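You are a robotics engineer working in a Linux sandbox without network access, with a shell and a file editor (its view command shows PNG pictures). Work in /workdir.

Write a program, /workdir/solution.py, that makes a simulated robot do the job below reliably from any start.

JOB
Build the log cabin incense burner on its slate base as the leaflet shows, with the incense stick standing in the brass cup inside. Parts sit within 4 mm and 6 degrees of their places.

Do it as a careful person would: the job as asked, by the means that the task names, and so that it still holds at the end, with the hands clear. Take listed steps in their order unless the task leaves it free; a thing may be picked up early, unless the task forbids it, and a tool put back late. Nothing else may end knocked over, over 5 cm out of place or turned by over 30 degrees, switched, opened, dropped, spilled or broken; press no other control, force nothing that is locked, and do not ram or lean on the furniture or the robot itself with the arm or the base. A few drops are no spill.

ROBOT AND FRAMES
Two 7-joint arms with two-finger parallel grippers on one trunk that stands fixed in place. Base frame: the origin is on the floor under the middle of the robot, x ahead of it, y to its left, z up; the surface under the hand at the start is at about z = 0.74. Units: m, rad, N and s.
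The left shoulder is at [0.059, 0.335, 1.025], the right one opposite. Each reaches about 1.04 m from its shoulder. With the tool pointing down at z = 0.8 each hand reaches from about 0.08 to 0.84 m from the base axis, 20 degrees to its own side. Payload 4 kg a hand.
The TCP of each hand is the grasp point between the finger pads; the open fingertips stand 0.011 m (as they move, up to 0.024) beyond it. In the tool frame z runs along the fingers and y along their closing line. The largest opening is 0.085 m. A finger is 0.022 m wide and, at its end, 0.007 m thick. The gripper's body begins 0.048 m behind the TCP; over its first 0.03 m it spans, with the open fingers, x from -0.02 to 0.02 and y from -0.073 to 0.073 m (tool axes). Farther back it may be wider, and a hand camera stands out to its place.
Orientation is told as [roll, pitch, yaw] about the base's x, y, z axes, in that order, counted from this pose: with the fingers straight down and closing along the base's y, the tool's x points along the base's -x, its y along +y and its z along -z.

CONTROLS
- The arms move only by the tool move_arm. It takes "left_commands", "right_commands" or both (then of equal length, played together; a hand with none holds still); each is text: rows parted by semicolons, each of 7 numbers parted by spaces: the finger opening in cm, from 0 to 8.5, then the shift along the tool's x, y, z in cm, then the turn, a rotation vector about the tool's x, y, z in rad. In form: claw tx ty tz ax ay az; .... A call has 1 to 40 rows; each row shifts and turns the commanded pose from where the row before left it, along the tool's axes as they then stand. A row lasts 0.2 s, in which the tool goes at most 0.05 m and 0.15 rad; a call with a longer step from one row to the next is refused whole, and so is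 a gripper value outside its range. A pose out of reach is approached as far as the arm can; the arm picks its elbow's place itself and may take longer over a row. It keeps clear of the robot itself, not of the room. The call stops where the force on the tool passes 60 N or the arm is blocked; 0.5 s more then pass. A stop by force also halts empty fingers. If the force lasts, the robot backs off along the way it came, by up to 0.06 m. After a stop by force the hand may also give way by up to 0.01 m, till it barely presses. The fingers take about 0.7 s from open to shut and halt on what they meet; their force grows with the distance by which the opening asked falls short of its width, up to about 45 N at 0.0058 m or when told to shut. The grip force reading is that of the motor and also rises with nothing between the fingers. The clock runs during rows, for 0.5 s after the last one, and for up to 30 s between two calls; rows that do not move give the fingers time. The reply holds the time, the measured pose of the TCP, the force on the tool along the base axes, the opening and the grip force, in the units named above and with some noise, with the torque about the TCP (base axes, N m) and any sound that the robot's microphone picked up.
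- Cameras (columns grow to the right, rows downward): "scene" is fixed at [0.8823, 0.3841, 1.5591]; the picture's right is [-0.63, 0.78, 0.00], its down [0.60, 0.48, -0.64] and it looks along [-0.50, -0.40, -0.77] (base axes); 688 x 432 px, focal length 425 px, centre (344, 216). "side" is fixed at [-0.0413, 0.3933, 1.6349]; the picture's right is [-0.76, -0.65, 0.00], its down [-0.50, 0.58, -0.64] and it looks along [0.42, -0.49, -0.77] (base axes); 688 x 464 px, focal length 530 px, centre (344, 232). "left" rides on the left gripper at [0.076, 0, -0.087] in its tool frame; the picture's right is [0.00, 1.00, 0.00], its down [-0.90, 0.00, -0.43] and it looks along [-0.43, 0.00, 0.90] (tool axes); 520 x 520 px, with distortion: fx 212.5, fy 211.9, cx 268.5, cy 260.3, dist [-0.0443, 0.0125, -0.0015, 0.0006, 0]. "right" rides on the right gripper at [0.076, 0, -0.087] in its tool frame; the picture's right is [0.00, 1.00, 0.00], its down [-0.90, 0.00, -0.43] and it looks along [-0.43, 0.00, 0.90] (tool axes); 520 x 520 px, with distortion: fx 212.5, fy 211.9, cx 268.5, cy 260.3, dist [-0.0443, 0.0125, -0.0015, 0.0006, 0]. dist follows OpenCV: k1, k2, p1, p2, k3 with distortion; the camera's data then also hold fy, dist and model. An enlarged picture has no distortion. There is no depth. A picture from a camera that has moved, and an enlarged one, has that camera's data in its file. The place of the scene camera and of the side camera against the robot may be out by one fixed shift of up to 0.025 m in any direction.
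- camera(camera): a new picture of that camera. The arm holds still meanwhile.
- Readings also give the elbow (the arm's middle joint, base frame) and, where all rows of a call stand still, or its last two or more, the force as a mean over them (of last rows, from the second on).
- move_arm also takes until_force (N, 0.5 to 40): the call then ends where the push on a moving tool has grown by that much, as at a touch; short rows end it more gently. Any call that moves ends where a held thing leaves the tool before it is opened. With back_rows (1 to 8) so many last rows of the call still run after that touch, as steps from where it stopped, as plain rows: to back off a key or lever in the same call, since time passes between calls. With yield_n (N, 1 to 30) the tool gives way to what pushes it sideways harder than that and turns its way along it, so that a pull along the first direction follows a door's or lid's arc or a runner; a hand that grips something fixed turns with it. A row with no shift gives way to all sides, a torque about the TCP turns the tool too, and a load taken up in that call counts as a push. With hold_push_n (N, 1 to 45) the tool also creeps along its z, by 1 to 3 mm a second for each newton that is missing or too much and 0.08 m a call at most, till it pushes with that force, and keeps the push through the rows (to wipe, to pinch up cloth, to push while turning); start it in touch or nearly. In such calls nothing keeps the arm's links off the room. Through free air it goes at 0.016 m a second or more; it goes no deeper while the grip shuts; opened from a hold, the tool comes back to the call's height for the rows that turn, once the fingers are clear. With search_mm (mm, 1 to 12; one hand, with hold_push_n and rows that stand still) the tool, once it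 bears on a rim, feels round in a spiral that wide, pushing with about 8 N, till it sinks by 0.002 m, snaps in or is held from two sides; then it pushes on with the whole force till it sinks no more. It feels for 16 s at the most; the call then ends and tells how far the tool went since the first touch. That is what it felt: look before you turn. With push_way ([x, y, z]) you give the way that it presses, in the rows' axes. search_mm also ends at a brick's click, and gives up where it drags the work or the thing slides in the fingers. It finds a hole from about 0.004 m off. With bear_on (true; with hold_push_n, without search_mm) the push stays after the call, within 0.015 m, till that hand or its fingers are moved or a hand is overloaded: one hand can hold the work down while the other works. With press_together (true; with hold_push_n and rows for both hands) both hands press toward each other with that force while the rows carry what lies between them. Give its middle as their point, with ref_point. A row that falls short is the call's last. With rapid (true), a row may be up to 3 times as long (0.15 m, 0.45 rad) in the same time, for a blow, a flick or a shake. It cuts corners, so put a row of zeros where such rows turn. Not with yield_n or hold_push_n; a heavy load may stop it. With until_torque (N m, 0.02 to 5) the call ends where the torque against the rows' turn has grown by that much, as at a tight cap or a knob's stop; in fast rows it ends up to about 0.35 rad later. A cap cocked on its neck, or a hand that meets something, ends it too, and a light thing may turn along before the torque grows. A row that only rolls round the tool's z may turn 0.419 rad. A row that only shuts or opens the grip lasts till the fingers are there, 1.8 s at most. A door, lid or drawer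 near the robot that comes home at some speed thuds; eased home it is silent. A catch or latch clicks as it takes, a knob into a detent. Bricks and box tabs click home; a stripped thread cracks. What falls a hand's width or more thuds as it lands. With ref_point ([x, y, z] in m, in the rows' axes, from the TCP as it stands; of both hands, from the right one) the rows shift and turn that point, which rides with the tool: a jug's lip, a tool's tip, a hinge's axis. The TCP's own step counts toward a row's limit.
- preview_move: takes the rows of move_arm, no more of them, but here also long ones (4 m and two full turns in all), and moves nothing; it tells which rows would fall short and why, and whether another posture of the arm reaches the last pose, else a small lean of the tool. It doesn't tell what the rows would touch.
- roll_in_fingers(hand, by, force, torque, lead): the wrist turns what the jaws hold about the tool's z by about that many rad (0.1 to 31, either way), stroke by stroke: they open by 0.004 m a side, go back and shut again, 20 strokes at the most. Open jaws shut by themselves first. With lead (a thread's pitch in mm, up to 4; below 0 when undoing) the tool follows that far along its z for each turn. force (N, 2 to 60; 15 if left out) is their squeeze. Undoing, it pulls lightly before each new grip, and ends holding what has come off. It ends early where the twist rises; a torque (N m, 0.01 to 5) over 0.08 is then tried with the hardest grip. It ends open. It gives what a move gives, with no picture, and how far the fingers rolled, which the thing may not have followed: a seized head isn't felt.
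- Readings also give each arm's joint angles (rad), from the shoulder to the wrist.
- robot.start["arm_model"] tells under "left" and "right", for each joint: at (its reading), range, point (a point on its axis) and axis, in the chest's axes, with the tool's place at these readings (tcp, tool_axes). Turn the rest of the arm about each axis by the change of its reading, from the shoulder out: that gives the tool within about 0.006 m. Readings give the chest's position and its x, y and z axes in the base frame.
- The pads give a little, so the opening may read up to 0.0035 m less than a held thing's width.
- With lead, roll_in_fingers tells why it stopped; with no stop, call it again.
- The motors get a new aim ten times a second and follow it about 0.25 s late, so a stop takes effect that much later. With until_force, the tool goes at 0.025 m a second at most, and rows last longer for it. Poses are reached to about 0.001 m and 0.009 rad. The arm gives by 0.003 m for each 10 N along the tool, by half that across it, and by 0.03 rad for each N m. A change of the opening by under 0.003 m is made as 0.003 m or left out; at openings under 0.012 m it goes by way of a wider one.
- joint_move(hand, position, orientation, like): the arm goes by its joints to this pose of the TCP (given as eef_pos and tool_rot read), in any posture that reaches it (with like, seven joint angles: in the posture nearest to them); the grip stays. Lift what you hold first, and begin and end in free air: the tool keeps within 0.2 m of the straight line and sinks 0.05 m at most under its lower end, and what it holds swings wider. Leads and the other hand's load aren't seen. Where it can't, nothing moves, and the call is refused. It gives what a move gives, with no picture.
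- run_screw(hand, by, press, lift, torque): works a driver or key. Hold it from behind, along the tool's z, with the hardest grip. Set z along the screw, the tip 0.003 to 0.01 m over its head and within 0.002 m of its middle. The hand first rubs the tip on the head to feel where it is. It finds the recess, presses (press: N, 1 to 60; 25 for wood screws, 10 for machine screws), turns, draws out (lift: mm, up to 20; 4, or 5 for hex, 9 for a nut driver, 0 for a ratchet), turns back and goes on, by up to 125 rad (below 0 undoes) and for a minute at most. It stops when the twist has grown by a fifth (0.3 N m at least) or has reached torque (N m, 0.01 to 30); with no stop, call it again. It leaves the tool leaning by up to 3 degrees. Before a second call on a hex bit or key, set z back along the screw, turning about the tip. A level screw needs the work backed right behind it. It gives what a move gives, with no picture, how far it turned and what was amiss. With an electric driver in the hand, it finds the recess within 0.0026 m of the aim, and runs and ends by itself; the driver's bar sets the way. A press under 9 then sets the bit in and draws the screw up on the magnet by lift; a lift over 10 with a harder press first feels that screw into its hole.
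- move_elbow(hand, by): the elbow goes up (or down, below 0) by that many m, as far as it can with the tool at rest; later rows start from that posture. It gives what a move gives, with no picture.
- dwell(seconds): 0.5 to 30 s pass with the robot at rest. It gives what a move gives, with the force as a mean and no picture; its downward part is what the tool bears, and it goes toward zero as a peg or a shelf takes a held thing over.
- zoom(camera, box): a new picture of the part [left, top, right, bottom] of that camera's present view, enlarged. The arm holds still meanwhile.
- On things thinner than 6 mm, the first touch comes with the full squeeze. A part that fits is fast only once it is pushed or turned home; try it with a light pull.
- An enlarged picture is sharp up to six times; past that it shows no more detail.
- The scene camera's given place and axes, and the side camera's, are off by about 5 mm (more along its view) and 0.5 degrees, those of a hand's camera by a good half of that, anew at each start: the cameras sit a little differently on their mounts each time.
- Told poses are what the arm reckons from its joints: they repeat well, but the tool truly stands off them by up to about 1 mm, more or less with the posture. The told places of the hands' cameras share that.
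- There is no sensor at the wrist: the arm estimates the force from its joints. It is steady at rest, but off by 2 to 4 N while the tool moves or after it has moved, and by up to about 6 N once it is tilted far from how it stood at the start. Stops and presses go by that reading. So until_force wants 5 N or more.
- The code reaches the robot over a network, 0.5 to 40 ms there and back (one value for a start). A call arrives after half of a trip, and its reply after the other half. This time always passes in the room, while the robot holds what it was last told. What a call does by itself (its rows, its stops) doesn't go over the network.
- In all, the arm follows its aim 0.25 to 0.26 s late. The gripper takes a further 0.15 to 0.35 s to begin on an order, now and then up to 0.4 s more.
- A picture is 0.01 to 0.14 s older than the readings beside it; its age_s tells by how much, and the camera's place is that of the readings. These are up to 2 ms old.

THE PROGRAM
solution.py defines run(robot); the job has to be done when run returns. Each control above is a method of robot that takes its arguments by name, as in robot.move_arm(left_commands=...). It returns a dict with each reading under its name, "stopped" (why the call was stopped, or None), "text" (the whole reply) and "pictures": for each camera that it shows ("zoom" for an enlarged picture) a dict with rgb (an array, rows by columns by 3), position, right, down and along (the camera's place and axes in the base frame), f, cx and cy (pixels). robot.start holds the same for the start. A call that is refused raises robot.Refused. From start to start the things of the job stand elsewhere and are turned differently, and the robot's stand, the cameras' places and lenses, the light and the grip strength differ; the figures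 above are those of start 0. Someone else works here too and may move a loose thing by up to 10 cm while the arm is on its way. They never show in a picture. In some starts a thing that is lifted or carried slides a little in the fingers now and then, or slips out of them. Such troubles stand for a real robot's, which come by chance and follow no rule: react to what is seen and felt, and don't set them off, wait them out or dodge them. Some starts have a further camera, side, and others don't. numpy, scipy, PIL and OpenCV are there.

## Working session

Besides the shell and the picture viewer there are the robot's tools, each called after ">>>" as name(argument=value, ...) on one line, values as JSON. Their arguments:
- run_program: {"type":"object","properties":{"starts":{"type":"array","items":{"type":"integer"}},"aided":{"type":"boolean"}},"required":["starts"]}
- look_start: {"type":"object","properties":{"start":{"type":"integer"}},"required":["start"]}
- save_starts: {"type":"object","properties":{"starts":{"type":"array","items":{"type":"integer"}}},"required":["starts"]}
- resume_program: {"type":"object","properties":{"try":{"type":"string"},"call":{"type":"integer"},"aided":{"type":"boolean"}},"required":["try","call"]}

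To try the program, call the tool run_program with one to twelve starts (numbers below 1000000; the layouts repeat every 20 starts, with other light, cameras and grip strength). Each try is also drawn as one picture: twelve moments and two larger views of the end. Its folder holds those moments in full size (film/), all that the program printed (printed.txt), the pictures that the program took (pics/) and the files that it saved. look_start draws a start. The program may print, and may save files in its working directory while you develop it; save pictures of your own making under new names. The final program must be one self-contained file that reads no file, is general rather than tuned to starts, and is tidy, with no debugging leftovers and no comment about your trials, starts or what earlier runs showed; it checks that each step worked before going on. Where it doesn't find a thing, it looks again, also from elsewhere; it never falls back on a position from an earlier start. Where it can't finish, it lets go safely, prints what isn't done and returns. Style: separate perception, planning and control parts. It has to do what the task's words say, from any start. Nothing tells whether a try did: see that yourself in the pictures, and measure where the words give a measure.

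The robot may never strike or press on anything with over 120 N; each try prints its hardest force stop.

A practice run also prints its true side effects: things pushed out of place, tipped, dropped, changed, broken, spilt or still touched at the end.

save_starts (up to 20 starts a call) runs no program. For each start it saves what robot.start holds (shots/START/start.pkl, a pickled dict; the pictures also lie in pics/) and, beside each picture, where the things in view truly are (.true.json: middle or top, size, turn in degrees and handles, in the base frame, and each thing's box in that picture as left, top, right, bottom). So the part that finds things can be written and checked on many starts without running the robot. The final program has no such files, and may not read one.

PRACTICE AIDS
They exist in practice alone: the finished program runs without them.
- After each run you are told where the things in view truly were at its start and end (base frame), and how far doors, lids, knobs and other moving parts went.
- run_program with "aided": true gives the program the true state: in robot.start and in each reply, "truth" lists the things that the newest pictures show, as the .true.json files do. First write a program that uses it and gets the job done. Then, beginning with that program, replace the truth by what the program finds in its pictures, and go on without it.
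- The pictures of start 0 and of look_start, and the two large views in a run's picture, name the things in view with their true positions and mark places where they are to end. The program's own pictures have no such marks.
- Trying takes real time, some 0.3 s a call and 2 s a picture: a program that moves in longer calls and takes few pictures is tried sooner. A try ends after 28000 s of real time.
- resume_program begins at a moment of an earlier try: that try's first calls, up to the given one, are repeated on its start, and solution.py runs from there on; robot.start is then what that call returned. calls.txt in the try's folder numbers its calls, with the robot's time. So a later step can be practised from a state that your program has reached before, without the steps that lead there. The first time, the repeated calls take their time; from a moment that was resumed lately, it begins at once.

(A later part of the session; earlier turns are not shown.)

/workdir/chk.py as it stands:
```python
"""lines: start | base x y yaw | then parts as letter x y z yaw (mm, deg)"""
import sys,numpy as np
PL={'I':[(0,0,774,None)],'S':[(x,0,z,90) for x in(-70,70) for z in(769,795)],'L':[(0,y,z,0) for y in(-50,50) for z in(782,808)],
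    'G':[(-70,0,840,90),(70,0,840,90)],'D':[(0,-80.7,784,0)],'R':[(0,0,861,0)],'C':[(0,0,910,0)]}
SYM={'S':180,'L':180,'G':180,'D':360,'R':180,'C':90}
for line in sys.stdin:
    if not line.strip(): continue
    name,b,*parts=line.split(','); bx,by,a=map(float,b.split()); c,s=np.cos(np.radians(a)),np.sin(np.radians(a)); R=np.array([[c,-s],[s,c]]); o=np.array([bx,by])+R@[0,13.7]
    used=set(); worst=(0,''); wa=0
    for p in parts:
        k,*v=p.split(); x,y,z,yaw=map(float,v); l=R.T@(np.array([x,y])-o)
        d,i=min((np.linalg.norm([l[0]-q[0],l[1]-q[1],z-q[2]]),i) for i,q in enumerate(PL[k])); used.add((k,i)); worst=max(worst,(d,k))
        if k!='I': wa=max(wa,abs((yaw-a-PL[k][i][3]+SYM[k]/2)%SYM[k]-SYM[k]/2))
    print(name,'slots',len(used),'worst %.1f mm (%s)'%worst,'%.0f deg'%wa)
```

View /workdir/runs/038_start203/film.png

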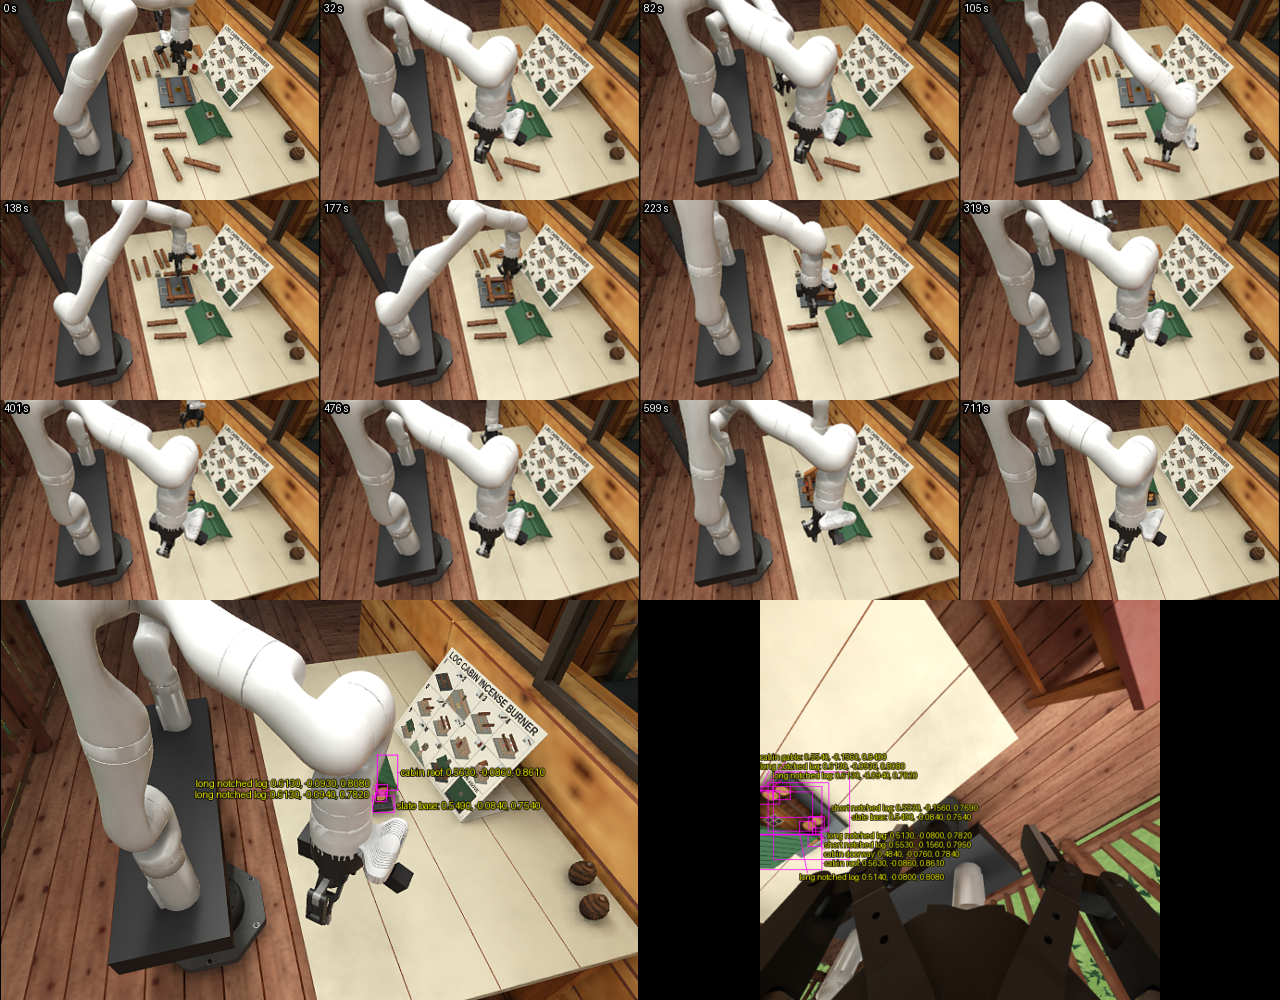

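>>> run_program(starts=[204,205,206,207,208,209,210,211,212,213,214,215])

```text
start 204: the program ran to its end; ended at 473 s after 308 calls; force stops 0; side effects: none; picture: runs/039_start204/film.png
truly, at the start (base frame, m): slate base middle [0.538, 0.041, 0.754], turned -76.0 degrees; incense stick middle [0.305, -0.09, 0.755], turned -21.0 degrees; short notched log middle [0.415, -0.154, 0.753], turned 0.0 degrees; long notched log middle [0.289, 0.355, 0.753], turned -87.0 degrees; short notched log middle [0.387, -0.222, 0.753], turned -6.0 degrees; long notched log middle [0.429, 0.341, 0.753], turned -80.0 degrees; short notched log middle [0.403, -0.307, 0.753], turned -170.0 degrees; long notched log middle [0.353, 0.383, 0.753], turned 87.0 degrees; short notched log middle [0.452, -0.433, 0.753], turned -91.0 degrees; long notched log middle [0.714, 0.2, 0.753], turned 89.0 degrees; cabin gable middle [0.598, 0.268, 0.772], turned 79.0 degrees; cabin gable middle [0.605, 0.471, 0.772], turned -152.0 degrees; cabin doorway middle [0.375, -0.084, 0.768], turned 139.0 degrees; cabin roof middle [0.599, -0.264, 0.786], turned -90.0 degrees; stone chimney middle [0.361, -0.018, 0.757], turned 99.0 degrees; log cabin leaflet middle [0.857, 0.054, 0.873], turned -90.0 degrees
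truly, at the end (base frame, m): slate base middle [0.538, 0.041, 0.754], turned -76.0 degrees; incense stick middle [0.552, 0.043, 0.774], turned 18.0 degrees; short notched log middle [0.568, -0.024, 0.769], turned 14.0 degrees; long notched log middle [0.502, 0.032, 0.808], turned -76.0 degrees; short notched log middle [0.535, 0.111, 0.769], turned 14.0 degrees; long notched log middle [0.502, 0.032, 0.782], turned 104.0 degrees; short notched log middle [0.567, -0.025, 0.795], turned -166.0 degrees; long notched log middle [0.6, 0.055, 0.808], turned 104.0 degrees; short notched log middle [0.534, 0.112, 0.795], turned 14.0 degrees; long notched log middle [0.599, 0.055, 0.782], turned 103.0 degrees; cabin gable middle [0.567, -0.024, 0.84], turned 14.0 degrees; cabin gable middle [0.535, 0.112, 0.84], turned -166.0 degrees; cabin doorway middle [0.474, 0.024, 0.784], turned -76.0 degrees; cabin roof middle [0.551, 0.044, 0.861], turned -77.0 degrees; stone chimney middle [0.551, 0.044, 0.91], turned 103.0 degrees
the cabin is built

start 205: the program ran to its end; ended at 444 s after 303 calls; force stops 0; side effects: none; picture: runs/039_start205/film.png
truly, at the start (base frame, m): slate base middle [0.538, -0.089, 0.754], turned -92.0 degrees; incense stick middle [0.299, 0.088, 0.755], turned 25.0 degrees; short notched log middle [0.334, -0.138, 0.753], turned 165.0 degrees; long notched log middle [0.291, 0.252, 0.753], turned -84.0 degrees; short notched log middle [0.329, -0.248, 0.753], turned -11.0 degrees; long notched log middle [0.342, 0.23, 0.753], turned -90.0 degrees; short notched log middle [0.272, -0.461, 0.753], turned -100.0 degrees; long notched log middle [0.41, 0.232, 0.753], turned -89.0 degrees; short notched log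 middle [0.38, -0.452, 0.753], turned 89.0 degrees; long notched log middle [0.462, 0.219, 0.753], turned -90.0 degrees; cabin gable middle [0.533, 0.267, 0.772], turned -93.0 degrees; cabin gable middle [0.604, 0.181, 0.772], turned 111.0 degrees; cabin doorway middle [0.235, 0.255, 0.768], turned 92.0 degrees; cabin roof middle [0.544, -0.361, 0.786], turned -100.0 degrees; stone chimney middle [0.382, -0.055, 0.757], turned -67.0 degrees; log cabin leaflet middle [0.787, 0.063, 0.873], turned -84.0 degrees
truly, at the end (base frame, m): slate base middle [0.538, -0.089, 0.754], turned -92.0 degrees; incense stick middle [0.553, -0.089, 0.774], turned 69.0 degrees; short notched log middle [0.555, -0.02, 0.769], turned 178.0 degrees; long notched log middle [0.503, -0.088, 0.808], turned -92.0 degrees; short notched log middle [0.55, -0.159, 0.769], turned -2.0 degrees; long notched log middle [0.603, -0.092, 0.808], turned -92.0 degrees; short notched log middle [0.551, -0.159, 0.795], turned 178.0 degrees; long notched log middle [0.603, -0.091, 0.782], turned -92.0 degrees; short notched log middle [0.556, -0.02, 0.795], turned 178.0 degrees; long notched log middle [0.503, -0.088, 0.782], turned -92.0 degrees; cabin gable middle [0.555, -0.019, 0.84], turned 178.0 degrees; cabin gable middle [0.55, -0.16, 0.84], turned 178.0 degrees; cabin doorway middle [0.472, -0.087, 0.784], turned -92.0 degrees; cabin roof middle [0.553, -0.09, 0.861], turned -92.0 degrees; stone chimney middle [0.553, -0.089, 0.91], turned -92.0 degrees
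the cabin is built

start 206: the program ran to its end; ended at 517 s after 325 calls; force stops 0; side effects: none; picture: runs/039_start206/film.png
truly, at the start (base frame, m): slate base middle [0.506, 0.064, 0.754], turned 13.0 degrees; incense stick middle [0.519, -0.117, 0.755], turned -152.0 degrees; short notched log middle [0.357, -0.426, 0.753], turned -153.0 degrees; long notched log middle [0.293, 0.383, 0.753], turned -91.0 degrees; short notched log middle [0.312, -0.158, 0.753], turned 3.0 degrees; long notched log middle [0.343, 0.348, 0.753], turned -88.0 degrees; short notched log middle [0.332, -0.25, 0.753], turned 2.0 degrees; long notched log middle [0.409, 0.382, 0.753], turned -86.0 degrees; short notched log middle [0.296, -0.322, 0.753], turned 2.0 degrees; long notched log middle [0.476, 0.344, 0.753], turned -97.0 degrees; cabin gable middle [0.572, 0.309, 0.772], turned 96.0 degrees; cabin gable middle [0.717, 0.306, 0.772], turned 94.0 degrees; cabin doorway middle [0.267, -0.009, 0.768], turned 173.0 degrees; cabin roof middle [0.545, -0.252, 0.786], turned -87.0 degrees; stone chimney middle [0.306, 0.055, 0.757], turned -135.0 degrees; log cabin leaflet middle [0.791, -0.039, 0.873], turned -89.0 degrees
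truly, at the end (base frame, m): slate base middle [0.506, 0.064, 0.754], turned 13.0 degrees; incense stick middle [0.504, 0.077, 0.774], turned -108.0 degrees; short notched log middle [0.435, 0.062, 0.795], turned -77.0 degrees; long notched log middle [0.493, 0.126, 0.808], turned -168.0 degrees; short notched log middle [0.572, 0.092, 0.769], turned 103.0 degrees; long notched log middle [0.515, 0.028, 0.808], turned -168.0 degrees; short notched log middle [0.435, 0.061, 0.769], turned -77.0 degrees; long notched log middle [0.493, 0.125, 0.782], turned -168.0 degrees; short notched log middle [0.572, 0.091, 0.795], turned 103.0 degrees; long notched log middle [0.515, 0.028, 0.782], turned -168.0 degrees; cabin gable middle [0.436, 0.062, 0.84], turned 102.0 degrees; cabin gable middle [0.572, 0.092, 0.84], turned 103.0 degrees; cabin doorway middle [0.521, -0.001, 0.784], turned 12.0 degrees; cabin roof middle [0.504, 0.077, 0.861], turned 12.0 degrees; stone chimney middle [0.504, 0.078, 0.91], turned -168.0 degrees
the chimney is not where it was; looking again
the cabin is built

start 207: the program ran to its end; ended at 465 s after 304 calls; force stops 0; side effects: none; picture: runs/039_start207/film.png
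truly, at the start (base frame, m): slate base middle [0.557, -0.069, 0.754], turned 5.0 degrees; incense stick middle [0.313, 0.061, 0.755], turned -114.0 degrees; short notched log middle [0.362, -0.216, 0.753], turned -178.0 degrees; long notched log middle [0.322, 0.205, 0.753], turned -100.0 degrees; short notched log middle [0.432, -0.313, 0.753], turned 9.0 degrees; long notched log middle [0.389, 0.219, 0.753], turned -93.0 degrees; short notched log middle [0.44, -0.399, 0.753], turned 159.0 degrees; long notched log middle [0.458, 0.251, 0.753], turned -93.0 degrees; short notched log middle [0.399, -0.525, 0.753], turned -125.0 degrees; long notched log middle [0.513, 0.226, 0.753], turned -91.0 degrees; cabin gable middle [0.656, 0.353, 0.772], turned 15.0 degrees; cabin gable middle [0.613, 0.221, 0.772], turned -125.0 degrees; cabin doorway middle [0.377, 0.022, 0.768], turned 70.0 degrees; cabin roof middle [0.649, -0.329, 0.786], turned -81.0 degrees; stone chimney middle [0.363, -0.14, 0.757], turned -147.0 degrees
truly, at the end (base frame, m): slate base middle [0.557, -0.069, 0.754], turned 5.0 degrees; incense stick middle [0.556, -0.056, 0.774], turned -101.0 degrees; short notched log middle [0.486, -0.061, 0.769], turned 95.0 degrees; long notched log middle [0.561, -0.105, 0.782], turned -175.0 degrees; short notched log middle [0.486, -0.061, 0.795], turned 95.0 degrees; long notched log middle [0.552, -0.005, 0.782], turned -175.0 degrees; short notched log middle [0.626, -0.049, 0.769], turned -85.0 degrees; long notched log middle [0.551, -0.006, 0.808], turned 5.0 degrees; short notched log middle [0.626, -0.05, 0.795], turned -85.0 degrees; long notched log middle [0.56, -0.106, 0.808], turned -175.0 degrees; cabin gable middle [0.486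, -0.062, 0.84], turned -85.0 degrees; cabin gable middle [0.626, -0.049, 0.84], turned -85.0 degrees; cabin doorway middle [0.563, -0.135, 0.784], turned 4.0 degrees; cabin roof middle [0.557, -0.055, 0.861], turned 5.0 degrees; stone chimney middle [0.557, -0.056, 0.91], turned -175.0 degrees
the cabin is built

start 208: the program ran to its end; ended at 558 s after 346 calls; force stops 0; side effects: none; picture: runs/039_start208/film.png
truly, at the start (base frame, m): slate base middle [0.664, -0.098, 0.754], turned -89.0 degrees; incense stick middle [0.369, 0.088, 0.755], turned -26.0 degrees; short notched log middle [0.44, -0.24, 0.753], turned 0.0 degrees; long notched log middle [0.359, 0.292, 0.753], turned -94.0 degrees; short notched log middle [0.384, -0.468, 0.753], turned -105.0 degrees; long notched log middle [0.427, 0.212, 0.753], turned -94.0 degrees; short notched log middle [0.462, -0.338, 0.753], turned -162.0 degrees; long notched log middle [0.421, -0.072, 0.753], turned -157.0 degrees; short notched log middle [0.522, -0.484, 0.753], turned 115.0 degrees; long notched log middle [0.584, 0.114, 0.753], turned 170.0 degrees; cabin gable middle [0.677, 0.264, 0.772], turned 23.0 degrees; cabin gable middle [0.737, 0.128, 0.772], turned -99.0 degrees; cabin doorway middle [0.433, 0.078, 0.768], turned -162.0 degrees; cabin roof middle [0.673, -0.361, 0.786], turned -87.0 degrees; stone chimney middle [0.436, -0.182, 0.757], turned -74.0 degrees
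truly, at the end (base frame, m): slate base middle [0.664, -0.098, 0.754], turned -89.0 degrees; incense stick middle [0.678, -0.098, 0.774], turned -84.0 degrees; short notched log middle [0.677, -0.027, 0.769], turned 1.0 degrees; long notched log middle [0.728, -0.096, 0.808], turned -89.0 degrees; short notched log middle [0.677, -0.027, 0.795], turned -179.0 degrees; long notched log middle [0.628, -0.098, 0.808], turned -89.0 degrees; short notched log middle [0.679, -0.167, 0.795], turned -179.0 degrees; long notched log middle [0.628, -0.098, 0.782], turned 91.0 degrees; short notched log middle [0.679, -0.168, 0.769], turned -179.0 degrees; long notched log middle [0.728, -0.096, 0.782], turned -89.0 degrees; cabin gable middle [0.677, -0.027, 0.84], turned 1.0 degrees; cabin gable middle [0.679, -0.168, 0.84], turned 1.0 degrees; cabin doorway middle [0.598, -0.098, 0.784], turned -89.0 degrees; cabin roof middle [0.678, -0.099, 0.861], turned -89.0 degrees; stone chimney middle [0.678, -0.099, 0.91], turned -89.0 degrees
the short log slipped out of the fingers; looking again
the short log slipped out of the fingers; looking again
the cabin is built

start 209: the program ran to its end; ended at 449 s after 300 calls; force stops 0; side effects: none; picture: runs/039_start209/film.png
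truly, at the start (base frame, m): slate base middle [0.519, -0.059, 0.754], turned 84.0 degrees; incense stick middle [0.381, -0.243, 0.755], turned 70.0 degrees; short notched log middle [0.494, -0.226, 0.753], turned -11.0 degrees; long notched log middle [0.334, 0.229, 0.753], turned -86.0 degrees; short notched log middle [0.398, -0.296, 0.753], turned 1.0 degrees; long notched log middle [0.39, 0.26, 0.753], turned -90.0 degrees; short notched log middle [0.435, -0.372, 0.753], turned -178.0 degrees; long notched log middle [0.693, 0.015, 0.753], turned 100.0 degrees; short notched log middle [0.455, -0.552, 0.753], turned 130.0 degrees; long notched log middle [0.494, 0.258, 0.753], turned -129.0 degrees; cabin gable middle [0.608, 0.156, 0.772], turned 90.0 degrees; cabin gable middle [0.704, 0.292, 0.772], turned -142.0 degrees; cabin doorway middle [0.308, 0.087, 0.768], turned 90.0 degrees; cabin roof middle [0.724, -0.401, 0.786], turned 21.0 degrees; stone chimney middle [0.318, -0.083, 0.757], turned 167.0 degrees
truly, at the end (base frame, m): slate base middle [0.519, -0.059, 0.754], turned 84.0 degrees; incense stick middle [0.506, -0.058, 0.774], turned 99.0 degrees; short notched log middle [0.513, 0.012, 0.769], turned -5.0 degrees; long notched log middle [0.456, -0.053, 0.782], turned -95.0 degrees; short notched log middle [0.512, 0.012, 0.795], turned -6.0 degrees; long notched log middle [0.556, -0.063, 0.782], turned -96.0 degrees; short notched log middle [0.499, -0.127, 0.795], turned 174.0 degrees; long notched log middle [0.456, -0.053, 0.808], turned 85.0 degrees; short notched log middle [0.499, -0.128, 0.769], turned 175.0 degrees; long notched log middle [0.555, -0.063, 0.808], turned -95.0 degrees; cabin gable middle [0.511, 0.011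, 0.84], turned -6.0 degrees; cabin gable middle [0.499, -0.128, 0.84], turned 174.0 degrees; cabin doorway middle [0.586, -0.066, 0.784], turned 85.0 degrees; cabin roof middle [0.505, -0.058, 0.861], turned 85.0 degrees; stone chimney middle [0.505, -0.057, 0.91], turned 175.0 degrees
the cabin is built

start 210: the program ran to its end; ended at 581 s after 348 calls; force stops 0; side effects: none; picture: runs/039_start210/film.png
truly, at the start (base frame, m): slate base middle [0.571, -0.05, 0.754], turned -90.0 degrees; incense stick middle [0.697, -0.18, 0.755], turned -158.0 degrees; short notched log middle [0.343, 0.016, 0.753], turned -80.0 degrees; long notched log middle [0.364, 0.276, 0.753], turned 88.0 degrees; short notched log middle [0.652, -0.265, 0.753], turned -155.0 degrees; long notched log middle [0.428, 0.355, 0.753], turned -97.0 degrees; short notched log middle [0.44, -0.292, 0.753], turned -35.0 degrees; long notched log middle [0.511, 0.195, 0.753], turned 86.0 degrees; short notched log middle [0.421, -0.481, 0.753], turned 128.0 degrees; long notched log middle [0.58, 0.239, 0.753], turned -96.0 degrees; cabin gable middle [0.67, 0.159, 0.772], turned 61.0 degrees; cabin gable middle [0.802, 0.316, 0.772], turned -5.0 degrees; cabin doorway middle [0.437, 0.16, 0.768], turned -139.0 degrees; cabin roof middle [0.688, -0.465, 0.786], turned -177.0 degrees; stone chimney middle [0.422, -0.115, 0.757], turned -32.0 degrees; log cabin leaflet middle [0.875, -0.084, 0.873], turned -93.0 degrees
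truly, at the end (base frame, m): slate base middle [0.571, -0.05, 0.754], turned -90.0 degrees; incense stick middle [0.585, -0.05, 0.774], turned -145.0 degrees; short notched log middle [0.585, 0.02, 0.769], turned -180.0 degrees; long notched log middle [0.535, -0.05, 0.808], turned 90.0 degrees; short notched log middle [0.586, -0.12, 0.769], turned 180.0 degrees; long notched log middle [0.635, -0.05, 0.808], turned -90.0 degrees; short notched log middle [0.585, 0.02, 0.795], turned 0.0 degrees; long notched log middle [0.536, -0.05, 0.782], turned 90.0 degrees; short notched log middle [0.585, -0.12, 0.795], turned 180.0 degrees; long notched log middle [0.635, -0.05, 0.782], turned -90.0 degrees; cabin gable middle [0.585, 0.02, 0.84], turned 0.0 degrees; cabin gable middle [0.584, -0.121, 0.84], turned 0.0 degrees; cabin doorway middle [0.504, -0.05, 0.784], turned -90.0 degrees; cabin roof middle [0.584, -0.05, 0.861], turned -90.0 degrees; stone chimney middle [0.584, -0.05, 0.91], turned -1.0 degrees
the long log is not where it was; looking again
the long log slipped out of the fingers; looking again
the cabin is built

start 211: the program ran to its end; ended at 602 s after 366 calls; force stops 0; side effects: none; picture: runs/039_start211/film.png
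truly, at the start (base frame, m): slate base middle [0.574, -0.065, 0.754], turned 87.0 degrees; incense stick middle [0.427, -0.117, 0.755], turned 24.0 degrees; short notched log middle [0.479, -0.227, 0.753], turned 10.0 degrees; long notched log middle [0.377, 0.227, 0.753], turned -92.0 degrees; short notched log middle [0.419, -0.294, 0.753], turned 7.0 degrees; long notched log middle [0.442, 0.254, 0.753], turned -96.0 degrees; short notched log middle [0.489, -0.403, 0.753], turned 2.0 degrees; long notched log middle [0.509, 0.239, 0.753], turned -97.0 degrees; short notched log middle [0.444, -0.48, 0.753], turned 171.0 degrees; long notched log middle [0.61, 0.2, 0.753], turned -86.0 degrees; cabin gable middle [0.704, 0.158, 0.772], turned 73.0 degrees; cabin gable middle [0.735, -0.015, 0.772], turned 66.0 degrees; cabin doorway middle [0.396, 0.014, 0.768], turned 34.0 degrees; cabin roof middle [0.706, -0.387, 0.786], turned 168.0 degrees; stone chimney middle [0.338, -0.063, 0.757], turned 105.0 degrees
truly, at the end (base frame, m): slate base middle [0.574, -0.065, 0.754], turned 87.0 degrees; incense stick middle [0.56, -0.065, 0.774], turned 51.0 degrees; short notched log middle [0.564, 0.005, 0.769], turned -3.0 degrees; long notched log middle [0.511, -0.063, 0.782], turned -93.0 degrees; short notched log middle [0.564, 0.005, 0.795], turned -3.0 degrees; long notched log middle [0.611, -0.067, 0.808], turned -93.0 degrees; short notched log middle [0.557, -0.134, 0.769], turned -3.0 degrees; long notched log middle [0.611, -0.067, 0.782], turned -92.0 degrees; short notched log middle [0.558, -0.135, 0.795], turned 177.0 degrees; long notched log middle [0.511, -0.062, 0.808], turned -93.0 degrees; cabin gable middle [0.565, 0.006, 0.84],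 turned -3.0 degrees; cabin gable middle [0.557, -0.135, 0.84], turned -3.0 degrees; cabin doorway middle [0.641, -0.069, 0.784], turned 87.0 degrees; cabin roof middle [0.561, -0.065, 0.861], turned -93.0 degrees; stone chimney middle [0.561, -0.065, 0.91], turned 87.0 degrees
the short log slipped out of the fingers; looking again
the cabin is built

start 212: the program ran to its end; ended at 439 s after 298 calls; force stops 0; side effects: none; picture: runs/039_start212/film.png
truly, at the start (base frame, m): slate base middle [0.464, -0.085, 0.754], turned -94.0 degrees; incense stick middle [0.282, -0.14, 0.755], turned 93.0 degrees; short notched log middle [0.334, -0.237, 0.753], turned 2.0 degrees; long notched log middle [0.269, 0.218, 0.753], turned -95.0 degrees; short notched log middle [0.329, -0.309, 0.753], turned -167.0 degrees; long notched log middle [0.336, 0.235, 0.753], turned -97.0 degrees; short notched log middle [0.401, -0.51, 0.753], turned 95.0 degrees; long notched log middle [0.392, 0.191, 0.753], turned -90.0 degrees; short notched log middle [0.307, -0.527, 0.753], turned -74.0 degrees; long notched log middle [0.529, 0.2, 0.753], turned -148.0 degrees; cabin gable middle [0.633, -0.036, 0.772], turned 92.0 degrees; cabin gable middle [0.787, 0.228, 0.772], turned 78.0 degrees; cabin doorway middle [0.312, 0.068, 0.768], turned -86.0 degrees; cabin roof middle [0.541, -0.365, 0.786], turned -89.0 degrees; stone chimney middle [0.292, -0.022, 0.757], turned 31.0 degrees; log cabin leaflet middle [0.781, -0.129, 0.873], turned -94.0 degrees
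truly, at the end (base frame, m): slate base middle [0.464, -0.085, 0.754], turned -94.0 degrees; incense stick middle [0.477, -0.087, 0.774], turned 121.0 degrees; short notched log middle [0.482, -0.016, 0.769], turned -4.0 degrees; long notched log middle [0.527, -0.09, 0.782], turned -94.0 degrees; short notched log middle [0.482, -0.016, 0.795], turned 176.0 degrees; long notched log middle [0.426, -0.082, 0.808], turned -94.0 degrees; short notched log middle [0.472, -0.156, 0.769], turned 176.0 degrees; long notched log middle [0.427, -0.082, 0.782], turned -94.0 degrees; short notched log middle [0.471, -0.156, 0.795], turned -4.0 degrees; long notched log middle [0.526, -0.089, 0.808], turned -94.0 degrees; cabin gable middle [0.482, -0.015, 0.84], turned -4.0 degrees; cabin gable middle [0.471, -0.155, 0.84], turned -4.0 degrees; cabin doorway middle [0.397, -0.08, 0.784], turned -94.0 degrees; cabin roof middle [0.476, -0.085, 0.861], turned -94.0 degrees; stone chimney middle [0.476, -0.085, 0.91], turned -4.0 degrees
the cabin is built

start 213: the program ran to its end; ended at 672 s after 390 calls; force stops 0; side effects: none; picture: runs/039_start213/film.png
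truly, at the start (base frame, m): slate base middle [0.472, 0.05, 0.754], turned -90.0 degrees; incense stick middle [0.334, -0.262, 0.755], turned 76.0 degrees; short notched log middle [0.318, 0.038, 0.753], turned 104.0 degrees; long notched log middle [0.278, 0.344, 0.753], turned -76.0 degrees; short notched log middle [0.315, -0.212, 0.753], turned 3.0 degrees; long notched log middle [0.353, 0.324, 0.753], turned -94.0 degrees; short notched log middle [0.551, -0.132, 0.753], turned -153.0 degrees; long notched log middle [0.404, 0.334, 0.753], turned -92.0 degrees; short notched log middle [0.414, -0.402, 0.753], turned -34.0 degrees; long notched log middle [0.657, 0.358, 0.753], turned 67.0 degrees; cabin gable middle [0.506, 0.422, 0.772], turned 77.0 degrees; cabin gable middle [0.628, 0.06, 0.772], turned 91.0 degrees; cabin doorway middle [0.565, 0.275, 0.768], turned -74.0 degrees; cabin roof middle [0.624, -0.335, 0.786], turned 112.0 degrees; stone chimney middle [0.296, 0.182, 0.757], turned 42.0 degrees
truly, at the end (base frame, m): slate base middle [0.472, 0.05, 0.754], turned -90.0 degrees; incense stick middle [0.485, 0.049, 0.774], turned 117.0 degrees; short notched log middle [0.485, 0.119, 0.795], turned 180.0 degrees; long notched log middle [0.535, 0.049, 0.808], turned -90.0 degrees; short notched log middle [0.486, 0.12, 0.769], turned 0.0 degrees; long notched log middle [0.436, 0.05, 0.808], turned -90.0 degrees; short notched log middle [0.485, -0.02, 0.769], turned -180.0 degrees; long notched log middle [0.435, 0.049, 0.782], turned 90.0 degrees; short notched log middle [0.485, -0.02, 0.795], turned 0.0 degrees; long notched log middle [0.535, 0.05, 0.782], turned 90.0 degrees; cabin gable middle [0.485, -0.021, 0.84], turned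 0.0 degrees; cabin gable middle [0.485, 0.119, 0.84], turned 0.0 degrees; cabin doorway middle [0.405, 0.05, 0.784], turned -90.0 degrees; cabin roof middle [0.485, 0.05, 0.861], turned -90.0 degrees; stone chimney middle [0.485, 0.05, 0.91], turned 0.0 degrees
the long log slipped out of the fingers; looking again
the roof slipped out of the fingers; looking again
the cabin is built

start 214: the program ran to its end; ended at 442 s after 299 calls; force stops 0; side effects: none; picture: runs/039_start214/film.png
truly, at the start (base frame, m): slate base middle [0.524, 0.038, 0.754], turned -89.0 degrees; incense stick middle [0.691, 0.092, 0.755], turned 12.0 degrees; short notched log middle [0.601, -0.391, 0.753], turned 90.0 degrees; long notched log middle [0.342, 0.254, 0.753], turned -84.0 degrees; short notched log middle [0.456, -0.209, 0.753], turned 8.0 degrees; long notched log middle [0.601, 0.435, 0.753], turned 87.0 degrees; short notched log middle [0.384, -0.409, 0.753], turned -111.0 degrees; long notched log middle [0.415, 0.318, 0.753], turned -95.0 degrees; short notched log middle [0.496, -0.124, 0.753], turned -167.0 degrees; long notched log middle [0.517, 0.387, 0.753], turned 106.0 degrees; cabin gable middle [0.705, 0.277, 0.772], turned 80.0 degrees; cabin gable middle [0.648, 0.315, 0.772], turned -90.0 degrees; cabin doorway middle [0.356, -0.085, 0.768], turned 81.0 degrees; cabin roof middle [0.725, -0.284, 0.786], turned -93.0 degrees; stone chimney middle [0.328, 0.028, 0.757], turned -17.0 degrees; log cabin leaflet middle [0.859, 0.07, 0.873], turned -90.0 degrees
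truly, at the end (base frame, m): slate base middle [0.524, 0.038, 0.754], turned -89.0 degrees; incense stick middle [0.538, 0.038, 0.774], turned 0.0 degrees; short notched log middle [0.537, 0.109, 0.795], turned -180.0 degrees; long notched log middle [0.488, 0.038, 0.808], turned -89.0 degrees; short notched log middle [0.537, 0.109, 0.769], turned 0.0 degrees; long notched log middle [0.588, 0.039, 0.782], turned 90.0 degrees; short notched log middle [0.539, -0.032, 0.795], turned -179.0 degrees; long notched log middle [0.588, 0.04, 0.808], turned -89.0 degrees; short notched log middle [0.538, -0.031, 0.769], turned -180.0 degrees; long notched log middle [0.488, 0.038, 0.782], turned 90.0 degrees; cabin gable middle [0.539, -0.031, 0.84], turned 1.0 degrees; cabin gable middle [0.537, 0.109, 0.84], turned -179.0 degrees; cabin doorway middle [0.458, 0.038, 0.784], turned -90.0 degrees; cabin roof middle [0.538, 0.039, 0.861], turned -89.0 degrees; stone chimney middle [0.538, 0.04, 0.91], turned 1.0 degrees
the cabin is built

start 215: the program ran to its end; ended at 457 s after 300 calls; force stops 0; side effects: none; picture: runs/039_start215/film.png
truly, at the start (base frame, m): slate base middle [0.53, -0.046, 0.754], turned 179.0 degrees; incense stick middle [0.31, -0.037, 0.755], turned 82.0 degrees; short notched log middle [0.524, -0.239, 0.753], turned -166.0 degrees; long notched log middle [0.28, 0.23, 0.753], turned -90.0 degrees; short notched log middle [0.337, -0.324, 0.753], turned 1.0 degrees; long notched log middle [0.229, 0.229, 0.753], turned 90.0 degrees; short notched log middle [0.316, -0.368, 0.753], turned 0.0 degrees; long notched log middle [0.402, 0.183, 0.753], turned -94.0 degrees; short notched log middle [0.445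, -0.491, 0.753], turned 67.0 degrees; long notched log middle [0.345, 0.256, 0.753], turned 93.0 degrees; cabin gable middle [0.465, 0.214, 0.772], turned 84.0 degrees; cabin gable middle [0.611, 0.267, 0.772], turned 39.0 degrees; cabin doorway middle [0.29, -0.186, 0.768], turned -35.0 degrees; cabin roof middle [0.648, -0.382, 0.786], turned -1.0 degrees; stone chimney middle [0.341, -0.121, 0.757], turned 126.0 degrees; log cabin leaflet middle [0.78, -0.056, 0.873], turned -85.0 degrees
truly, at the end (base frame, m): slate base middle [0.53, -0.046, 0.754], turned 179.0 degrees; incense stick middle [0.53, -0.059, 0.774], turned 117.0 degrees; short notched log middle [0.6, -0.06, 0.769], turned -91.0 degrees; long notched log middle [0.531, -0.009, 0.808], turned 179.0 degrees; short notched log middle [0.46, -0.057, 0.795], turned 89.0 degrees; long notched log middle [0.529, -0.109, 0.808], turned -1.0 degrees; short notched log middle [0.6, -0.061, 0.795], turned 89.0 degrees; long notched log middle [0.531, -0.009, 0.782], turned 179.0 degrees; short notched log middle [0.46, -0.057, 0.769], turned 89.0 degrees; long notched log middle [0.529, -0.109, 0.782], turned -1.0 degrees; cabin gable middle [0.46, -0.057, 0.84], turned 89.0 degrees; cabin gable middle [0.6, -0.062, 0.84], turned 89.0 degrees; cabin doorway middle [0.532, 0.02, 0.784], turned 179.0 degrees; cabin roof middle [0.529, -0.059, 0.861], turned -2.0 degrees; stone chimney middle [0.529, -0.059, 0.91], turned 178.0 degrees
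the cabin is built
```

```bash
cd /workdir && python chk.py <<'E'
204,538 41 -76,I 552 43 774 0,S 568 -24 769 14,L 502 32 808 -76,S 535 111 769 14,L 502 32 782 104,S 567 -25 795 -166,L 600 55 808 104,S 534 112 795 14,L 599 55 782 103,G 567 -24 840 14,G 535 112 840 -166,D 474 24 784 -76,R 551 44 861 -77,C 551 44 910 103
205,538 -89 -92,I 553 -89 774 0,S 555 -20 769 178,L 503 -88 808 -92,S 550 -159 769 -2,L 603 -92 808 -92,S 551 -159 795 178,L 603 -91 782 -92,S 556 -20 795 178,L 503 -88 782 -92,G 555 -19 840 178,G 550 -160 840 178,D 472 -87 784 -92,R 553 -90 861 -92,C 553 -89 910 -92
206,506 64 13,I 504 77 774 0,S 435 62 795 -77,L 493 126 808 -168,S 572 92 769 103,L 515 28 808 -168,S 435 61 769 -77,L 493 125 782 -168,S 572 91 795 103,L 515 28 782 -168,G 436 62 840 102,G 572 92 840 103,D 521 -1 784 12,R 504 77 861 12,C 504 78 910 -168
207,557 -69 5,I 556 -56 774 0,S 486 -61 769 95,L 561 -105 782 -175,S 486 -61 795 95,L 552 -5 782 -175,S 626 -49 769 -85,L 551 -6 808 5,S 626 -50 795 -85,L 560 -106 808 -175,G 486 -62 840 -85,G 626 -49 840 -85,D 563 -135 784 4,R 557 -55 861 5,C 557 -56 910 -175
208,664 -98 -89,I 678 -98 774 0,S 677 -27 769 1,L 728 -96 808 -89,S 677 -27 795 -179,L 628 -98 808 -89,S 679 -167 795 -179,L 628 -98 782 91,S 679 -168 769 -179,L 728 -96 782 -89,G 677 -27 840 1,G 679 -168 840 1,D 598 -98 784 -89,R 678 -99 861 -89,C 678 -99 910 -89
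209,519 -59 84,I 506 -58 774 0,S 513 12 769 -5,L 456 -53 782 -95,S 512 12 795 -6,L 556 -63 782 -96,S 499 -127 795 174,L 456 -53 808 85,S 499 -128 769 175,L 555 -63 808 -95,G 511 11 840 -6,G 499 -128 840 174,D 586 -66 784 85,R 505 -58 861 85,C 505 -57 910 175
210,571 -50 -90,I 585 -50 774 0,S 585 20 769 -180,L 535 -50 808 90,S 586 -120 769 180,L 635 -50 808 -90,S 585 20 795 0,L 536 -50 782 90,S 585 -120 795 180,L 635 -50 782 -90,G 585 20 840 0,G 584 -121 840 0,D 504 -50 784 -90,R 584 -50 861 -90,C 584 -50 910 -1
211,574 -65 87,I 560 -65 774 0,S 564 5 769 -3,L 511 -63 782 -93,S 564 5 795 -3,L 611 -67 808 -93,S 557 -134 769 -3,L 611 -67 782 -92,S 558 -135 795 177,L 511 -62 808 -93,G 565 6 840 -3,G 557 -135 840 -3,D 641 -69 784 87,R 561 -65 861 -93,C 561 -65 910 87
212,464 -85 -94,I 477 -87 774 0,S 482 -16 769 -4,L 527 -90 782 -94,S 482 -16 795 176,L 426 -82 808 -94,S 472 -156 769 176,L 427 -82 782 -94,S 471 -156 795 -4,L 526 -89 808 -94,G 482 -15 840 -4,G 471 -155 840 -4,D 397 -80 784 -94,R 476 -85 861 -94,C 476 -85 910 -4
213,472 50 -90,I 485 49 774 0,S 485 119 795 180,L 535 49 808 -90,S 486 120 769 0,L 436 50 808 -90,S 485 -20 769 -180,L 435 49 782 90,S 485 -20 795 0,L 535 50 782 90,G 485 -21 840 0,G 485 119 840 0,D 405 50 784 -90,R 485 50 861 -90,C 485 50 910 0
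214,524 38 -89,I 538 38 774 0,S 537 109 795 -180,L 488 38 808 -89,S 537 109 769 0,L 588 39 782 90,S 539 -32 795 -179,L 588 40 808 -89,S 538 -31 769 -180,L 488 38 782 90,G 539 -31 840 1,G 537 109 840 -179,D 458 38 784 -90,R 538 39 861 -89,C 538 40 910 1
215,530 -46 179,I 530 -59 774 0,S 600 -60 769 -91,L 531 -9 808 179,S 460 -57 795 89,L 529 -109 808 -1,S 600 -61 795 89,L 531 -9 782 179,S 460 -57 769 89,L 529 -109 782 -1,G 460 -57 840 89,G 600 -62 840 89,D 532 20 784 179,R 529 -59 861 -2,C 529 -59 910 178
E
cat src/*.py | cmp - solution.py && echo "solution.py is the clean build"; grep -nE "^(import|from) " solution.py; grep -nE "\bopen\(|pickle|imwrite|np\.(load|save)|truth" solution.py; grep -l slipped runs/03[89]_*/printed.txt | wc -l; cat runs/03[89]_*/printed.txt | sort | uniq -c
```

```text
204 slots 14 worst 1.9 mm (S) 1 deg
205 slots 14 worst 1.9 mm (S) 0 deg
206 slots 14 worst 2.3 mm (S) 1 deg
207 slots 14 worst 1.4 mm (C) 1 deg
208 slots 14 worst 1.5 mm (D) 0 deg
209 slots 14 worst 2.0 mm (G) 1 deg
210 slots 14 worst 1.3 mm (L) 1 deg
211 slots 14 worst 1.6 mm (S) 1 deg
212 slots 14 worst 1.9 mm (G) 0 deg
213 slots 14 worst 1.2 mm (L) 0 deg
214 slots 14 worst 1.8 mm (C) 1 deg
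215 slots 14 worst 1.5 mm (S) 1 deg
solution.py is the clean build
3:import collections
4:import contextlib
5:import functools
6:import itertools
8:import cv2
9:import numpy as np
10:from scipy import ndimage
11:from scipy.spatial import ConvexHull
12:from scipy.spatial.transform import Rotation
7
     24 the cabin is built
      1 the chimney is not where it was; looking again
      1 the doorway is not where it was; looking again
      1 the gable slipped out of the fingers; looking again
      1 the long log is not where it was; looking again
      4 the long log slipped out of the fingers; looking again
      1 the roof slipped out of the fingers; looking again
      5 the short log slipped out of the fingers; looking again
```

View /workdir/runs/039_start213/film.png

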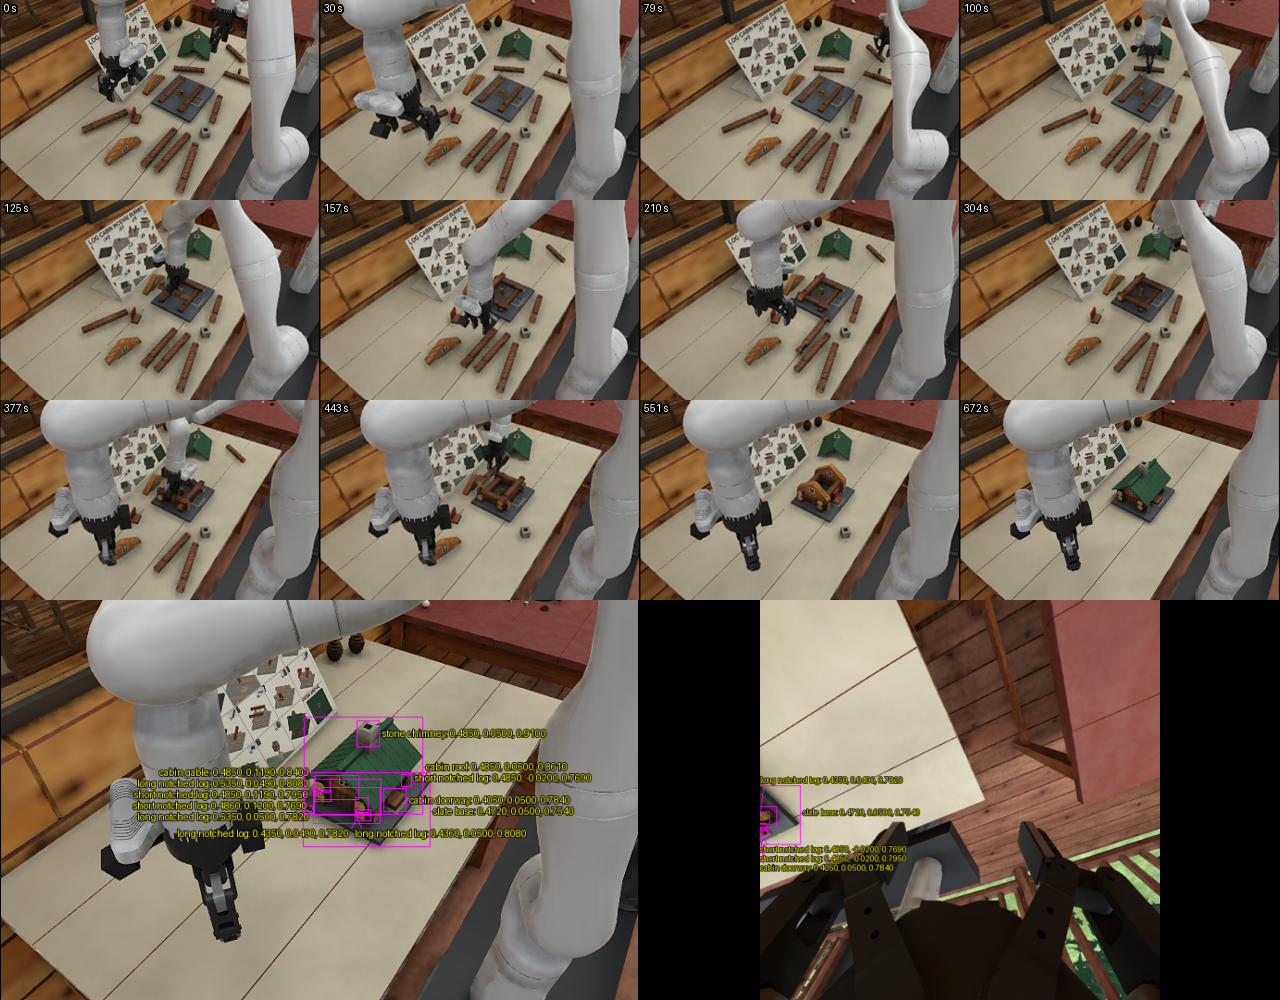

